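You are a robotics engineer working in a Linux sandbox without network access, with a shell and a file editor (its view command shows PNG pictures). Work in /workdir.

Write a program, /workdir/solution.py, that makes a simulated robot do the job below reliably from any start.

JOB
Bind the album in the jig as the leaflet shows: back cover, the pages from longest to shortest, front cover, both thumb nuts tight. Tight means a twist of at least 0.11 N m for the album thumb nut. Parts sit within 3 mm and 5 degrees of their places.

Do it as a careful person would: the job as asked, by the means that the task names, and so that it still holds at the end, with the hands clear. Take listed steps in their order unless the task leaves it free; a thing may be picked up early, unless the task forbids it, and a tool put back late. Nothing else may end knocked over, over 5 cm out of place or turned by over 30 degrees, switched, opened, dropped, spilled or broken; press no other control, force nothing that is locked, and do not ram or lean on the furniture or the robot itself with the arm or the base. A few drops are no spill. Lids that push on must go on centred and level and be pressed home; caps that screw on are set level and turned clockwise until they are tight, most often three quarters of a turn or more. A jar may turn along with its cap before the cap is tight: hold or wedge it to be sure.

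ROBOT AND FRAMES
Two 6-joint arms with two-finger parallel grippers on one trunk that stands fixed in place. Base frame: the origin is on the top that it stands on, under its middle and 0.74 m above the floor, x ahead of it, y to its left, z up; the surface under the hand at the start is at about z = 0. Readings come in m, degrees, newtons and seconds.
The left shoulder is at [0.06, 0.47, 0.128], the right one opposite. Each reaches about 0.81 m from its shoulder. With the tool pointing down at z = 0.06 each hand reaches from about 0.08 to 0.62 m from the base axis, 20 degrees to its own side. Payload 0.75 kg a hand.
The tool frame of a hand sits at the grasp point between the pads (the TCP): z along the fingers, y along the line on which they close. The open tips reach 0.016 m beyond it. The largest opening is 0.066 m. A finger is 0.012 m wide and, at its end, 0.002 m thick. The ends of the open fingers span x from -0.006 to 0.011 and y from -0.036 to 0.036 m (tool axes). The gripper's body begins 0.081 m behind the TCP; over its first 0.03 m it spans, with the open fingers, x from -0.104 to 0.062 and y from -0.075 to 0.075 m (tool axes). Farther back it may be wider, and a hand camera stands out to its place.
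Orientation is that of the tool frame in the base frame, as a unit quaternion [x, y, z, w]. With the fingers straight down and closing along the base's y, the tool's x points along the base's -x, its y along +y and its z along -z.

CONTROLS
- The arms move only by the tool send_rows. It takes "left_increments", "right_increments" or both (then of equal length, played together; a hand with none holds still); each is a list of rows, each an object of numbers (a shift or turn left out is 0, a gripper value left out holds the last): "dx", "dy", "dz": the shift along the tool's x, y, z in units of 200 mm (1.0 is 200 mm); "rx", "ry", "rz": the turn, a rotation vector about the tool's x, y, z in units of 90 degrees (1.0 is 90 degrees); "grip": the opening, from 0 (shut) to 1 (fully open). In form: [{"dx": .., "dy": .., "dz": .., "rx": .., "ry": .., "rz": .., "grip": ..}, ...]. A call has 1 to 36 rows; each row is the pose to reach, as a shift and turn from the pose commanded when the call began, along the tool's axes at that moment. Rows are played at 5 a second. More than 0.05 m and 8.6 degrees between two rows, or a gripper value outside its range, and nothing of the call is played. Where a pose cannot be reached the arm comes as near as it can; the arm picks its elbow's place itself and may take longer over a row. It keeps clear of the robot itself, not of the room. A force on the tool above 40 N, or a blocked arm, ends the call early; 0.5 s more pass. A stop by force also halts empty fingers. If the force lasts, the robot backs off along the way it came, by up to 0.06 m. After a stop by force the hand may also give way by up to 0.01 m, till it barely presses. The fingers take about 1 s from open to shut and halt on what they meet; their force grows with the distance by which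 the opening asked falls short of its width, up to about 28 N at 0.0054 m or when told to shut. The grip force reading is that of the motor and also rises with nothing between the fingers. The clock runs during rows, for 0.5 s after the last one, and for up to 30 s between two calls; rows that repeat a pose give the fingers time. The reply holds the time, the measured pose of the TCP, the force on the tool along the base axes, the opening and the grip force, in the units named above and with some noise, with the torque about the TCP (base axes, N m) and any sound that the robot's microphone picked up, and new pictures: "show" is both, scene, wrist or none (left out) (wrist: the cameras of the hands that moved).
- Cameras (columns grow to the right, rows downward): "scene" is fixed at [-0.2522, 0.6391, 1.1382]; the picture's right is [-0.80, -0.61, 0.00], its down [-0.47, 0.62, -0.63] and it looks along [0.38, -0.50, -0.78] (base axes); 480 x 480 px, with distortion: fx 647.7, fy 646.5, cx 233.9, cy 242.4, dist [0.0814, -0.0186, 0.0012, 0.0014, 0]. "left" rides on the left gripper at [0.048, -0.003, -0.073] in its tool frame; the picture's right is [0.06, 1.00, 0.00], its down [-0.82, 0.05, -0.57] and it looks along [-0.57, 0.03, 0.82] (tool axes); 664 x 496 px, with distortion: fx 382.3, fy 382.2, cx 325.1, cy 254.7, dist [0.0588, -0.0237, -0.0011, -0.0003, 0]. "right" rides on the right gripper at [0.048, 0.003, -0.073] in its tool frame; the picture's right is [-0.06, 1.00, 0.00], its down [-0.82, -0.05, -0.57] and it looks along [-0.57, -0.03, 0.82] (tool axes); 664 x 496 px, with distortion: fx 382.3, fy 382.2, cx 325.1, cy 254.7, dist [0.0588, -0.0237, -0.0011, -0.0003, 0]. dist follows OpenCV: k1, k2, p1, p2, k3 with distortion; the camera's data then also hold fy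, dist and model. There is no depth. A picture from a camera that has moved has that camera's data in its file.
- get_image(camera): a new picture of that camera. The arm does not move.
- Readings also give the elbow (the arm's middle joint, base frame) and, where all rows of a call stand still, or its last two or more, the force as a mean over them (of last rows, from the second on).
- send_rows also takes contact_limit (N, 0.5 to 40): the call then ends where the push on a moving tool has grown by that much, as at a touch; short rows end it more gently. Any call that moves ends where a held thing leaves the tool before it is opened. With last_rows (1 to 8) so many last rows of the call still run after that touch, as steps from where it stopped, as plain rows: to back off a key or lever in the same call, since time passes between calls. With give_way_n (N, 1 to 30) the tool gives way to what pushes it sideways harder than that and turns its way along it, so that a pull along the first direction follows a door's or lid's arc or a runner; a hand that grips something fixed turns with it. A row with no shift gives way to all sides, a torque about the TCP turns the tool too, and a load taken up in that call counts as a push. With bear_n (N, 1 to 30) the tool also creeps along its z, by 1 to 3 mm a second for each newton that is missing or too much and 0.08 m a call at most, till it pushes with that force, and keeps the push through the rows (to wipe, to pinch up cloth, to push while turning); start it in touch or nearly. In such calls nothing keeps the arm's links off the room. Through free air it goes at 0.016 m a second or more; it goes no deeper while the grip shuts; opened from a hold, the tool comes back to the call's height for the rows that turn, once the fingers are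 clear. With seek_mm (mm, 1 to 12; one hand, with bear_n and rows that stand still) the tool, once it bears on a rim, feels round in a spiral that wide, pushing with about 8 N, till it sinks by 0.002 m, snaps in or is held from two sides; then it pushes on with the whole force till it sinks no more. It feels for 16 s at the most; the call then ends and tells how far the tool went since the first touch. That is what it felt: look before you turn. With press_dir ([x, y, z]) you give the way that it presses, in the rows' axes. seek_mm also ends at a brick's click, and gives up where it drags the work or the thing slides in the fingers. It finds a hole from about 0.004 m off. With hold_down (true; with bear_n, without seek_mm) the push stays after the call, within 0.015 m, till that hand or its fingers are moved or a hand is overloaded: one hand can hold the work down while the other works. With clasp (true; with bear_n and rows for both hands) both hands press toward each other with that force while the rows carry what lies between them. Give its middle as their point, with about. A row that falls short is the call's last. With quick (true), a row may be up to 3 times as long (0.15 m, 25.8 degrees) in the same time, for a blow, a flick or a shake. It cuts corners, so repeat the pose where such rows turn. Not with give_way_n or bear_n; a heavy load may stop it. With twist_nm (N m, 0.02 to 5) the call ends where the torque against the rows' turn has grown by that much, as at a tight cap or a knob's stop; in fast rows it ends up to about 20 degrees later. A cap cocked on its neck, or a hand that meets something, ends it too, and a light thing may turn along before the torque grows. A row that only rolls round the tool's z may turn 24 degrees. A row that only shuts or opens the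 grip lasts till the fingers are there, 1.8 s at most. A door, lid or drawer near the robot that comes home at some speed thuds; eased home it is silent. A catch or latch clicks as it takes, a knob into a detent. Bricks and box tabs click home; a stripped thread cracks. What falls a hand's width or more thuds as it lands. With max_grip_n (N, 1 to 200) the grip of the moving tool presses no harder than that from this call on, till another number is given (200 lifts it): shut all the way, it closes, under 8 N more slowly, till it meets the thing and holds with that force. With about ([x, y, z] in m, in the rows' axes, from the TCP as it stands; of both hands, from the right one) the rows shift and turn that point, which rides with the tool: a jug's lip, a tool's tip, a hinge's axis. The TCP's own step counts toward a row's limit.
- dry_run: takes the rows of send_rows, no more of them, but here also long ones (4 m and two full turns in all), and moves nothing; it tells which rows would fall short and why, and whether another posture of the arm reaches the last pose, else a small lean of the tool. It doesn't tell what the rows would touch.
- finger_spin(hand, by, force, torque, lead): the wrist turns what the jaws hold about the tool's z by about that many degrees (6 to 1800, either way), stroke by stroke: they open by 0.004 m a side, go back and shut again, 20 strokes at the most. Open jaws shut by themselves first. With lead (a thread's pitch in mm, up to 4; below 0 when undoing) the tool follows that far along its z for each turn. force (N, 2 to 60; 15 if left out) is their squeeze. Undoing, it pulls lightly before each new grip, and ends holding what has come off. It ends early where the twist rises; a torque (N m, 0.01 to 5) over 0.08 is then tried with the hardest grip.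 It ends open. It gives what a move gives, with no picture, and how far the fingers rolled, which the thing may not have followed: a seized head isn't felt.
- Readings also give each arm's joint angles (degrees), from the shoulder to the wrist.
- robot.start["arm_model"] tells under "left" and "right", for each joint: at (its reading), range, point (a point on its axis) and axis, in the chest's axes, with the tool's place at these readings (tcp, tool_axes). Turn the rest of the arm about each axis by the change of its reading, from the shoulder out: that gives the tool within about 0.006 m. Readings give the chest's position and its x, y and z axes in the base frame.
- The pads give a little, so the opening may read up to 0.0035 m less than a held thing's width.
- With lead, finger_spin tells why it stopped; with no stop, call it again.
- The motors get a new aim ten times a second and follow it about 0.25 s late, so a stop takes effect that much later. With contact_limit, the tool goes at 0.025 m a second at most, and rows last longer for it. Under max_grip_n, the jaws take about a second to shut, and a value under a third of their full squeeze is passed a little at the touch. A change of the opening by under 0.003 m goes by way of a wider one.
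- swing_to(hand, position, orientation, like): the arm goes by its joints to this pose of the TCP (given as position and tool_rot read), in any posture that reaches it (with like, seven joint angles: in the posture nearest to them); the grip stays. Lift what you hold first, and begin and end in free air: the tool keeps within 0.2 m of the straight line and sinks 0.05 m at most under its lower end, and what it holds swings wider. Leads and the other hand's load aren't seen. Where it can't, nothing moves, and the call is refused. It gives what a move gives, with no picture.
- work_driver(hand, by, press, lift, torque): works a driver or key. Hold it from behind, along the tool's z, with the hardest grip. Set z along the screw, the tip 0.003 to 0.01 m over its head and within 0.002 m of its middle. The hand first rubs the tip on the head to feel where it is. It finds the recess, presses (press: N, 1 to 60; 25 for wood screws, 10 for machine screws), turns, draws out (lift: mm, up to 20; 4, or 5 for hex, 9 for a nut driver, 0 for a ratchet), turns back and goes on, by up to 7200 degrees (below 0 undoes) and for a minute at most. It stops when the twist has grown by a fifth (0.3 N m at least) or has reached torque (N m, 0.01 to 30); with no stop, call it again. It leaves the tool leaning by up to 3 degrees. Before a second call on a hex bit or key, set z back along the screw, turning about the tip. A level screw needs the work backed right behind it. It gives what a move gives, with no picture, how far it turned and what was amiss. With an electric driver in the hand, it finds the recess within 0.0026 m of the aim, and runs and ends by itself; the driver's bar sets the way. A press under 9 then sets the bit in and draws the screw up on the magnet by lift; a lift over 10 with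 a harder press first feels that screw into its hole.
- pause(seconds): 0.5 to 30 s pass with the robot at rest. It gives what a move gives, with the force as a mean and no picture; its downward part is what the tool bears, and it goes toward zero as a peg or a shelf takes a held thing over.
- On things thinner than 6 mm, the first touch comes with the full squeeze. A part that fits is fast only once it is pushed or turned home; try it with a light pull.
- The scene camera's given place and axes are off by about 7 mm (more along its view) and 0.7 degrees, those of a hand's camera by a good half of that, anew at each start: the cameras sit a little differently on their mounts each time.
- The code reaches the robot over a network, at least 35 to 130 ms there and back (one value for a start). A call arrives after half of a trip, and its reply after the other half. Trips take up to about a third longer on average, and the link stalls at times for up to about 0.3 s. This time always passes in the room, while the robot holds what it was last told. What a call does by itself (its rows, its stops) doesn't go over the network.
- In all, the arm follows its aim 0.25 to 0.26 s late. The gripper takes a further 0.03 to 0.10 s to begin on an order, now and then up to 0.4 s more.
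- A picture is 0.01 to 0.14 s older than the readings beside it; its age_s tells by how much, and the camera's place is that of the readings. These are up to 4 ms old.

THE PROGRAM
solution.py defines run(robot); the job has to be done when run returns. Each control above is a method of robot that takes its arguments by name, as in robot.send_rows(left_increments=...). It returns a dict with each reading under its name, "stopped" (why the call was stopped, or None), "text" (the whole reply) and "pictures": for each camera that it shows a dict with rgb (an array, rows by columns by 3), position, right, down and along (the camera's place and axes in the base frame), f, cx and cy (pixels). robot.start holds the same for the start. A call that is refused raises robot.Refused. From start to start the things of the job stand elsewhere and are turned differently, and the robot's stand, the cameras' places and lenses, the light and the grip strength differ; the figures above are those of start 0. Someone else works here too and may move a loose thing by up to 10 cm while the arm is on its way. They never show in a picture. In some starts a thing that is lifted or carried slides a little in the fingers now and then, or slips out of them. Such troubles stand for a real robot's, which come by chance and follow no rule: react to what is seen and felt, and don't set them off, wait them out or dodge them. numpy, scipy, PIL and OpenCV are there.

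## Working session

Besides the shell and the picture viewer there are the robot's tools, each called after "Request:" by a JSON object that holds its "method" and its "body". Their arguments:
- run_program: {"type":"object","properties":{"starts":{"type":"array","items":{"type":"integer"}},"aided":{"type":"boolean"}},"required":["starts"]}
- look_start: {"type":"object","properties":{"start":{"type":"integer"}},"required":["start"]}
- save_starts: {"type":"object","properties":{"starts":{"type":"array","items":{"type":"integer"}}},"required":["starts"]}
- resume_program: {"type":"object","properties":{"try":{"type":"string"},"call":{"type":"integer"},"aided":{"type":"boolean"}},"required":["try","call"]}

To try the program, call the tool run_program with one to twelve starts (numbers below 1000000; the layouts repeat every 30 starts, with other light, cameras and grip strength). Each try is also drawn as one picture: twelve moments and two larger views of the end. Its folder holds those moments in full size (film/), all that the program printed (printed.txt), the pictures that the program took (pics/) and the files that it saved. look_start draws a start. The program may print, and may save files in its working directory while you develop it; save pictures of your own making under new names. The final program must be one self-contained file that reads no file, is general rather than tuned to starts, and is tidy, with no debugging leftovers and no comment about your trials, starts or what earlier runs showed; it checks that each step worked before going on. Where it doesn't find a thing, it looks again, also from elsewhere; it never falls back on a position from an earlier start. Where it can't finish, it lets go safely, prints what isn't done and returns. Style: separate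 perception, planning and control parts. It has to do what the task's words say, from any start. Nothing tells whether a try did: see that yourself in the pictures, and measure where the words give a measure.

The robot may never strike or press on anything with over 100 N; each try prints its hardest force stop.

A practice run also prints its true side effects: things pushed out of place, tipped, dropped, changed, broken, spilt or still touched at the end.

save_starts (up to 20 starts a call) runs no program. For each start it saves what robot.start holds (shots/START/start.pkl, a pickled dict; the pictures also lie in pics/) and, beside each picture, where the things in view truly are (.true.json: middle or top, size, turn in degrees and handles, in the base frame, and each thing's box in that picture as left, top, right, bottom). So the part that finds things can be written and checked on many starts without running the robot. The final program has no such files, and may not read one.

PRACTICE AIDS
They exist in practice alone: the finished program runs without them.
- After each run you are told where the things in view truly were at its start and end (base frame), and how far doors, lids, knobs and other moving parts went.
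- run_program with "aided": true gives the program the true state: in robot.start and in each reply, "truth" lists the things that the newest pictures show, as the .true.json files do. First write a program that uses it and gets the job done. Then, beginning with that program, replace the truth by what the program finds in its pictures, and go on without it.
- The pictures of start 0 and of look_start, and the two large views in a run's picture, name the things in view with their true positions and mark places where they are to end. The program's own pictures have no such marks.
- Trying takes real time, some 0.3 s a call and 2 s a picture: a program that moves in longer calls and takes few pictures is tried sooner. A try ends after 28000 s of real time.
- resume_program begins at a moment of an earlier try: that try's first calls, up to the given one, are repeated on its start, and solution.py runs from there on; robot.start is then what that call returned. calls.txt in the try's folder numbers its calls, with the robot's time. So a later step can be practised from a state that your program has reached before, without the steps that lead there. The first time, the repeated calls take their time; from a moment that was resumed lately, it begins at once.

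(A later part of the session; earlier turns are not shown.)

Request:
{"method": "run_program", "body": {"starts": [31,32,33,34]}}

```text
start 31: the program ran to its end; ended at 1192 s after 602 calls; force stops 0; side effects: none; picture: runs/028_start31/film.png
truly, at the start (base frame, m): binding jig middle [0.285, -0.08, 0.013], turned -90.0 degrees; album back cover middle [0.314, 0.1, 0.034], turned 2.0 degrees; album page middle [0.323, -0.42, 0.018], turned -10.0 degrees; album page middle [0.349, -0.27, 0.018], turned -10.0 degrees; album page middle [0.307, 0.328, 0.018], turned 2.0 degrees; album page middle [0.31, -0.495, 0.018], turned -10.0 degrees; album page middle [0.336, -0.345, 0.018], turned -10.0 degrees; album page middle [0.311, 0.176, 0.018], turned 2.0 degrees; album front cover middle [0.309, 0.252, 0.018], turned 2.0 degrees; album thumb nut middle [0.191, 0.135, 0.013], turned -88.0 degrees; album thumb nut middle [0.223, -0.287, 0.013], turned -100.0 degrees; album leaflet middle [0.569, -0.062, 0.133], turned -92.0 degrees; first album board middle [0.285, 0.214, 0.008], turned -88.0 degrees; second album board middle [0.305, -0.378, 0.008], turned -100.0 degrees
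truly, at the end (base frame, m): binding jig middle [0.285, -0.08, 0.013], turned -90.0 degrees; album back cover middle [0.285, -0.08, 0.04], turned -90.0 degrees; album page middle [0.285, -0.075, 0.029], turned -90.0 degrees; album page middle [0.285, -0.071, 0.032], turned -90.0 degrees; album page middle [0.285, -0.065, 0.035], turned -90.0 degrees; album page middle [0.31, -0.495, 0.018], turned -10.0 degrees; album page middle [0.336, -0.345, 0.018], turned -10.0 degrees; album page middle [0.311, 0.176, 0.018], turned 2.0 degrees; album front cover middle [0.309, 0.252, 0.018], turned 2.0 degrees; album thumb nut middle [0.191, 0.135, 0.013], turned -88.0 degrees; album thumb nut middle [0.223, -0.287, 0.013], turned -100.0 degrees; second album board middle [0.305, -0.379, 0.008], turned -100.0 degrees; first album board middle [0.285, 0.214, 0.008], turned -88.0 degrees
the green page is caught; lifting it again
the yellow page is not found
the yellow page is not found
the yellow page is not found
the yellow page is not found
the yellow page is not found
the yellow page is not found
the yellow page is not found
not done: yellow page, orange page, red page, front cover, first thumb nut, second thumb nut

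start 32: the program ran to its end; ended at 833 s after 558 calls; force stops 0; side effects: album green is still touched; album yellow is still touched; album orange is still touched; picture: runs/028_start32/film.png
truly, at the start (base frame, m): binding jig middle [0.335, 0.07, 0.013], turned -90.0 degrees; album back cover middle [0.355, 0.242, 0.034], turned -3.0 degrees; album page middle [0.376, -0.266, 0.018], turned -3.0 degrees; album page middle [0.385, -0.114, 0.018], turned -3.0 degrees; album page middle [0.368, 0.47, 0.018], turned -3.0 degrees; album page middle [0.371, -0.342, 0.018], turned -3.0 degrees; album page middle [0.381, -0.19, 0.018], turned -3.0 degrees; album page middle [0.359, 0.318, 0.018], turned -3.0 degrees; album front cover middle [0.363, 0.394, 0.018], turned -3.0 degrees; album thumb nut middle [0.261, -0.145, 0.013], turned -93.0 degrees; second album board middle [0.353, -0.227, 0.008], turned -93.0 degrees; first album board middle [0.336, 0.358, 0.008], turned -93.0 degrees; album leaflet middle [0.627, 0.058, 0.133], turned -92.0 degrees
truly, at the end (base frame, m): binding jig middle [0.335, 0.07, 0.013], turned -90.0 degrees; album back cover middle [0.335, 0.07, 0.04], turned -90.0 degrees; album page middle [0.335, 0.074, 0.029], turned -90.0 degrees; album page middle [0.334, 0.079, 0.032], turned -91.0 degrees; album page middle [0.334, 0.083, 0.035], turned -90.0 degrees; album page middle [0.336, 0.088, 0.039], turned -89.0 degrees; album page middle [0.335, 0.093, 0.046], turned -90.0 degrees; album page middle [0.359, 0.318, 0.018], turned -3.0 degrees; album front cover middle [0.363, 0.394, 0.018], turned -3.0 degrees; album thumb nut middle [0.235, 0.287, 0.013], turned -93.0 degrees; album thumb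 nut middle [0.261, -0.145, 0.013], turned -93.0 degrees; first album board middle [0.336, 0.358, 0.008], turned -93.0 degrees; album leaflet middle [0.627, 0.058, 0.133], turned -92.0 degrees; second album board middle [0.353, -0.227, 0.008], turned -93.0 degrees
the yellow page is not seen where it was
the orange page is caught; lifting it again
the orange page is caught; lifting it again
the orange page is caught; lifting it again
the orange page does not go down
the orange page is caught; lifting it again
the orange page is caught; lifting it again
the orange page is caught; lifting it again
the orange page does not go down
the orange page is caught; lifting it again
^^^^^^^^^^^^^^^^^^^^^^^^^^^^^^^^^^^^^^^^^^^^^^^^^^^^^^^^^
  File "solution.py", line 1095, in send
    reply = self.read(self.robot.send_rows(**{self.side + "_increments": rows}, **options))
                      ~~~~~~~~~~~~~~~~~~~~^^^^^^^^^^^^^^^^^^^^^^^^^^^^^^^^^^^^^^^^^^^^^^^^
  File "solution.py", line 1591, in g
    if _D["t"] - s.start["t"] > _LIMITS[0] or _D["troubles"] > _LIMITS[1]: raise RuntimeError("practice budget used up")
                                                                           ^^^^^^^^^^^^^^^^^^^^^^^^^^^^^^^^^^^^^^^^^^^^^
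RuntimeError: practice budget used up

start 33: the program ran to its end; ended at 468 s after 337 calls; force stops 0; side effects: album back is still touched; album purple is still touched; picture: runs/028_start33/film.png
truly, at the start (base frame, m): binding jig middle [0.266, 0.134, 0.013], turned 0.0 degrees; album back cover middle [0.329, 0.249, 0.034], turned 0.0 degrees; album page middle [0.315, -0.241, 0.018], turned -3.0 degrees; album page middle [0.323, -0.089, 0.018], turned -3.0 degrees; album page middle [0.327, 0.477, 0.018], turned 0.0 degrees; album page middle [0.311, -0.317, 0.018], turned -3.0 degrees; album page middle [0.319, -0.165, 0.018], turned -3.0 degrees; album page middle [0.328, 0.325, 0.018], turned 0.0 degrees; album front cover middle [0.328, 0.401, 0.018], turned 0.0 degrees; album thumb nut middle [0.199, -0.121, 0.013], turned -93.0 degrees; second album board middle [0.292, -0.202, 0.008], turned -93.0 degrees; album leaflet middle [0.581, 0.08, 0.133], turned -89.0 degrees; first album board middle [0.303, 0.363, 0.008], turned -90.0 degrees
truly, at the end (base frame, m): binding jig middle [0.266, 0.134, 0.013], turned 0.0 degrees; album back cover middle [0.266, 0.134, 0.04], turned 0.0 degrees; album page middle [0.261, 0.135, 0.04], turned 0.0 degrees; album page middle [0.323, -0.089, 0.018], turned -3.0 degrees; album page middle [0.327, 0.477, 0.018], turned 0.0 degrees; album page middle [0.311, -0.317, 0.018], turned -3.0 degrees; album page middle [0.319, -0.165, 0.018], turned -3.0 degrees; album page middle [0.328, 0.325, 0.018], turned 0.0 degrees; album front cover middle [0.328, 0.401, 0.018], turned 0.0 degrees; album thumb nut middle [0.206, 0.287, 0.013], turned -90.0 degrees; album thumb nut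 middle [0.199, -0.121, 0.013], turned -93.0 degrees; first album board middle [0.303, 0.363, 0.008], turned -90.0 degrees; album leaflet middle [0.581, 0.08, 0.133], turned -89.0 degrees; second album board middle [0.292, -0.202, 0.008], turned -93.0 degrees
the purple page is caught; lifting it again
the purple page is caught; lifting it again
the purple page is caught; lifting it again
the purple page does not go down
the purple page is caught; lifting it again
the purple page is caught; lifting it again
the purple page is caught; lifting it again
the purple page does not go down
the purple page is caught; lifting it again
the purple page is caught; lifting it again
^^^^^^^^^^^^^^^^^^^^^^^^^^^^^^^^^^^^^^^^^^^^^^^^^^^^^^^^^
  File "solution.py", line 1095, in send
    reply = self.read(self.robot.send_rows(**{self.side + "_increments": rows}, **options))
                      ~~~~~~~~~~~~~~~~~~~~^^^^^^^^^^^^^^^^^^^^^^^^^^^^^^^^^^^^^^^^^^^^^^^^
  File "solution.py", line 1591, in g
    if _D["t"] - s.start["t"] > _LIMITS[0] or _D["troubles"] > _LIMITS[1]: raise RuntimeError("practice budget used up")
                                                                           ^^^^^^^^^^^^^^^^^^^^^^^^^^^^^^^^^^^^^^^^^^^^^
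RuntimeError: practice budget used up

start 34: the program ran to its end; ended at 1343 s after 551 calls; force stops 0; side effects: none; picture: runs/028_start34/film.png
truly, at the start (base frame, m): binding jig middle [0.235, 0.02, 0.013], turned -90.0 degrees; album back cover middle [0.303, 0.198, 0.034], turned 9.0 degrees; album page middle [0.287, -0.319, 0.018], turned 5.0 degrees; album page middle [0.275, -0.168, 0.018], turned 5.0 degrees; album page middle [0.269, 0.424, 0.018], turned 9.0 degrees; album page middle [0.293, -0.395, 0.018], turned 5.0 degrees; album page middle [0.281, -0.244, 0.018], turned 5.0 degrees; album page middle [0.292, 0.273, 0.018], turned 9.0 degrees; album front cover middle [0.28, 0.348, 0.018], turned 9.0 degrees; album thumb nut middle [0.177, 0.217, 0.013], turned -81.0 degrees; album thumb nut middle [0.156, -0.215, 0.013], turned -85.0 degrees; second album board middle [0.259, -0.283, 0.008], turned -85.0 degrees; album leaflet middle [0.533, 0.038, 0.133], turned -89.0 degrees; first album board middle [0.261, 0.307, 0.008], turned -81.0 degrees
truly, at the end (base frame, m): binding jig middle [0.235, 0.02, 0.013], turned -90.0 degrees; album back cover middle [0.235, 0.02, 0.04], turned -90.0 degrees; album page middle [0.234, 0.023, 0.029], turned -90.0 degrees; album page middle [0.234, 0.028, 0.032], turned -90.0 degrees; album page middle [0.234, 0.033, 0.035], turned -90.0 degrees; album page middle [0.234, 0.038, 0.038], turned -90.0 degrees; album page middle [0.235, 0.043, 0.041], turned -90.0 degrees; album page middle [0.292, 0.273, 0.018], turned 9.0 degrees; album front cover middle [0.28, 0.348, 0.018], turned 9.0 degrees; album thumb nut middle [0.177, 0.217, 0.013], turned -81.0 degrees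; album thumb nut middle [0.156, -0.215, 0.013], turned -85.0 degrees; first album board middle [0.261, 0.307, 0.008], turned -81.0 degrees; second album board middle [0.259, -0.283, 0.008], turned -85.0 degrees
the orange page is not seated
the yellow page is not seen where it was
the yellow page is not found
the yellow page is not found
the yellow page is not found
the yellow page is not found
the yellow page is not found
not done: orange page, red page, front cover, first thumb nut, second thumb nut
```

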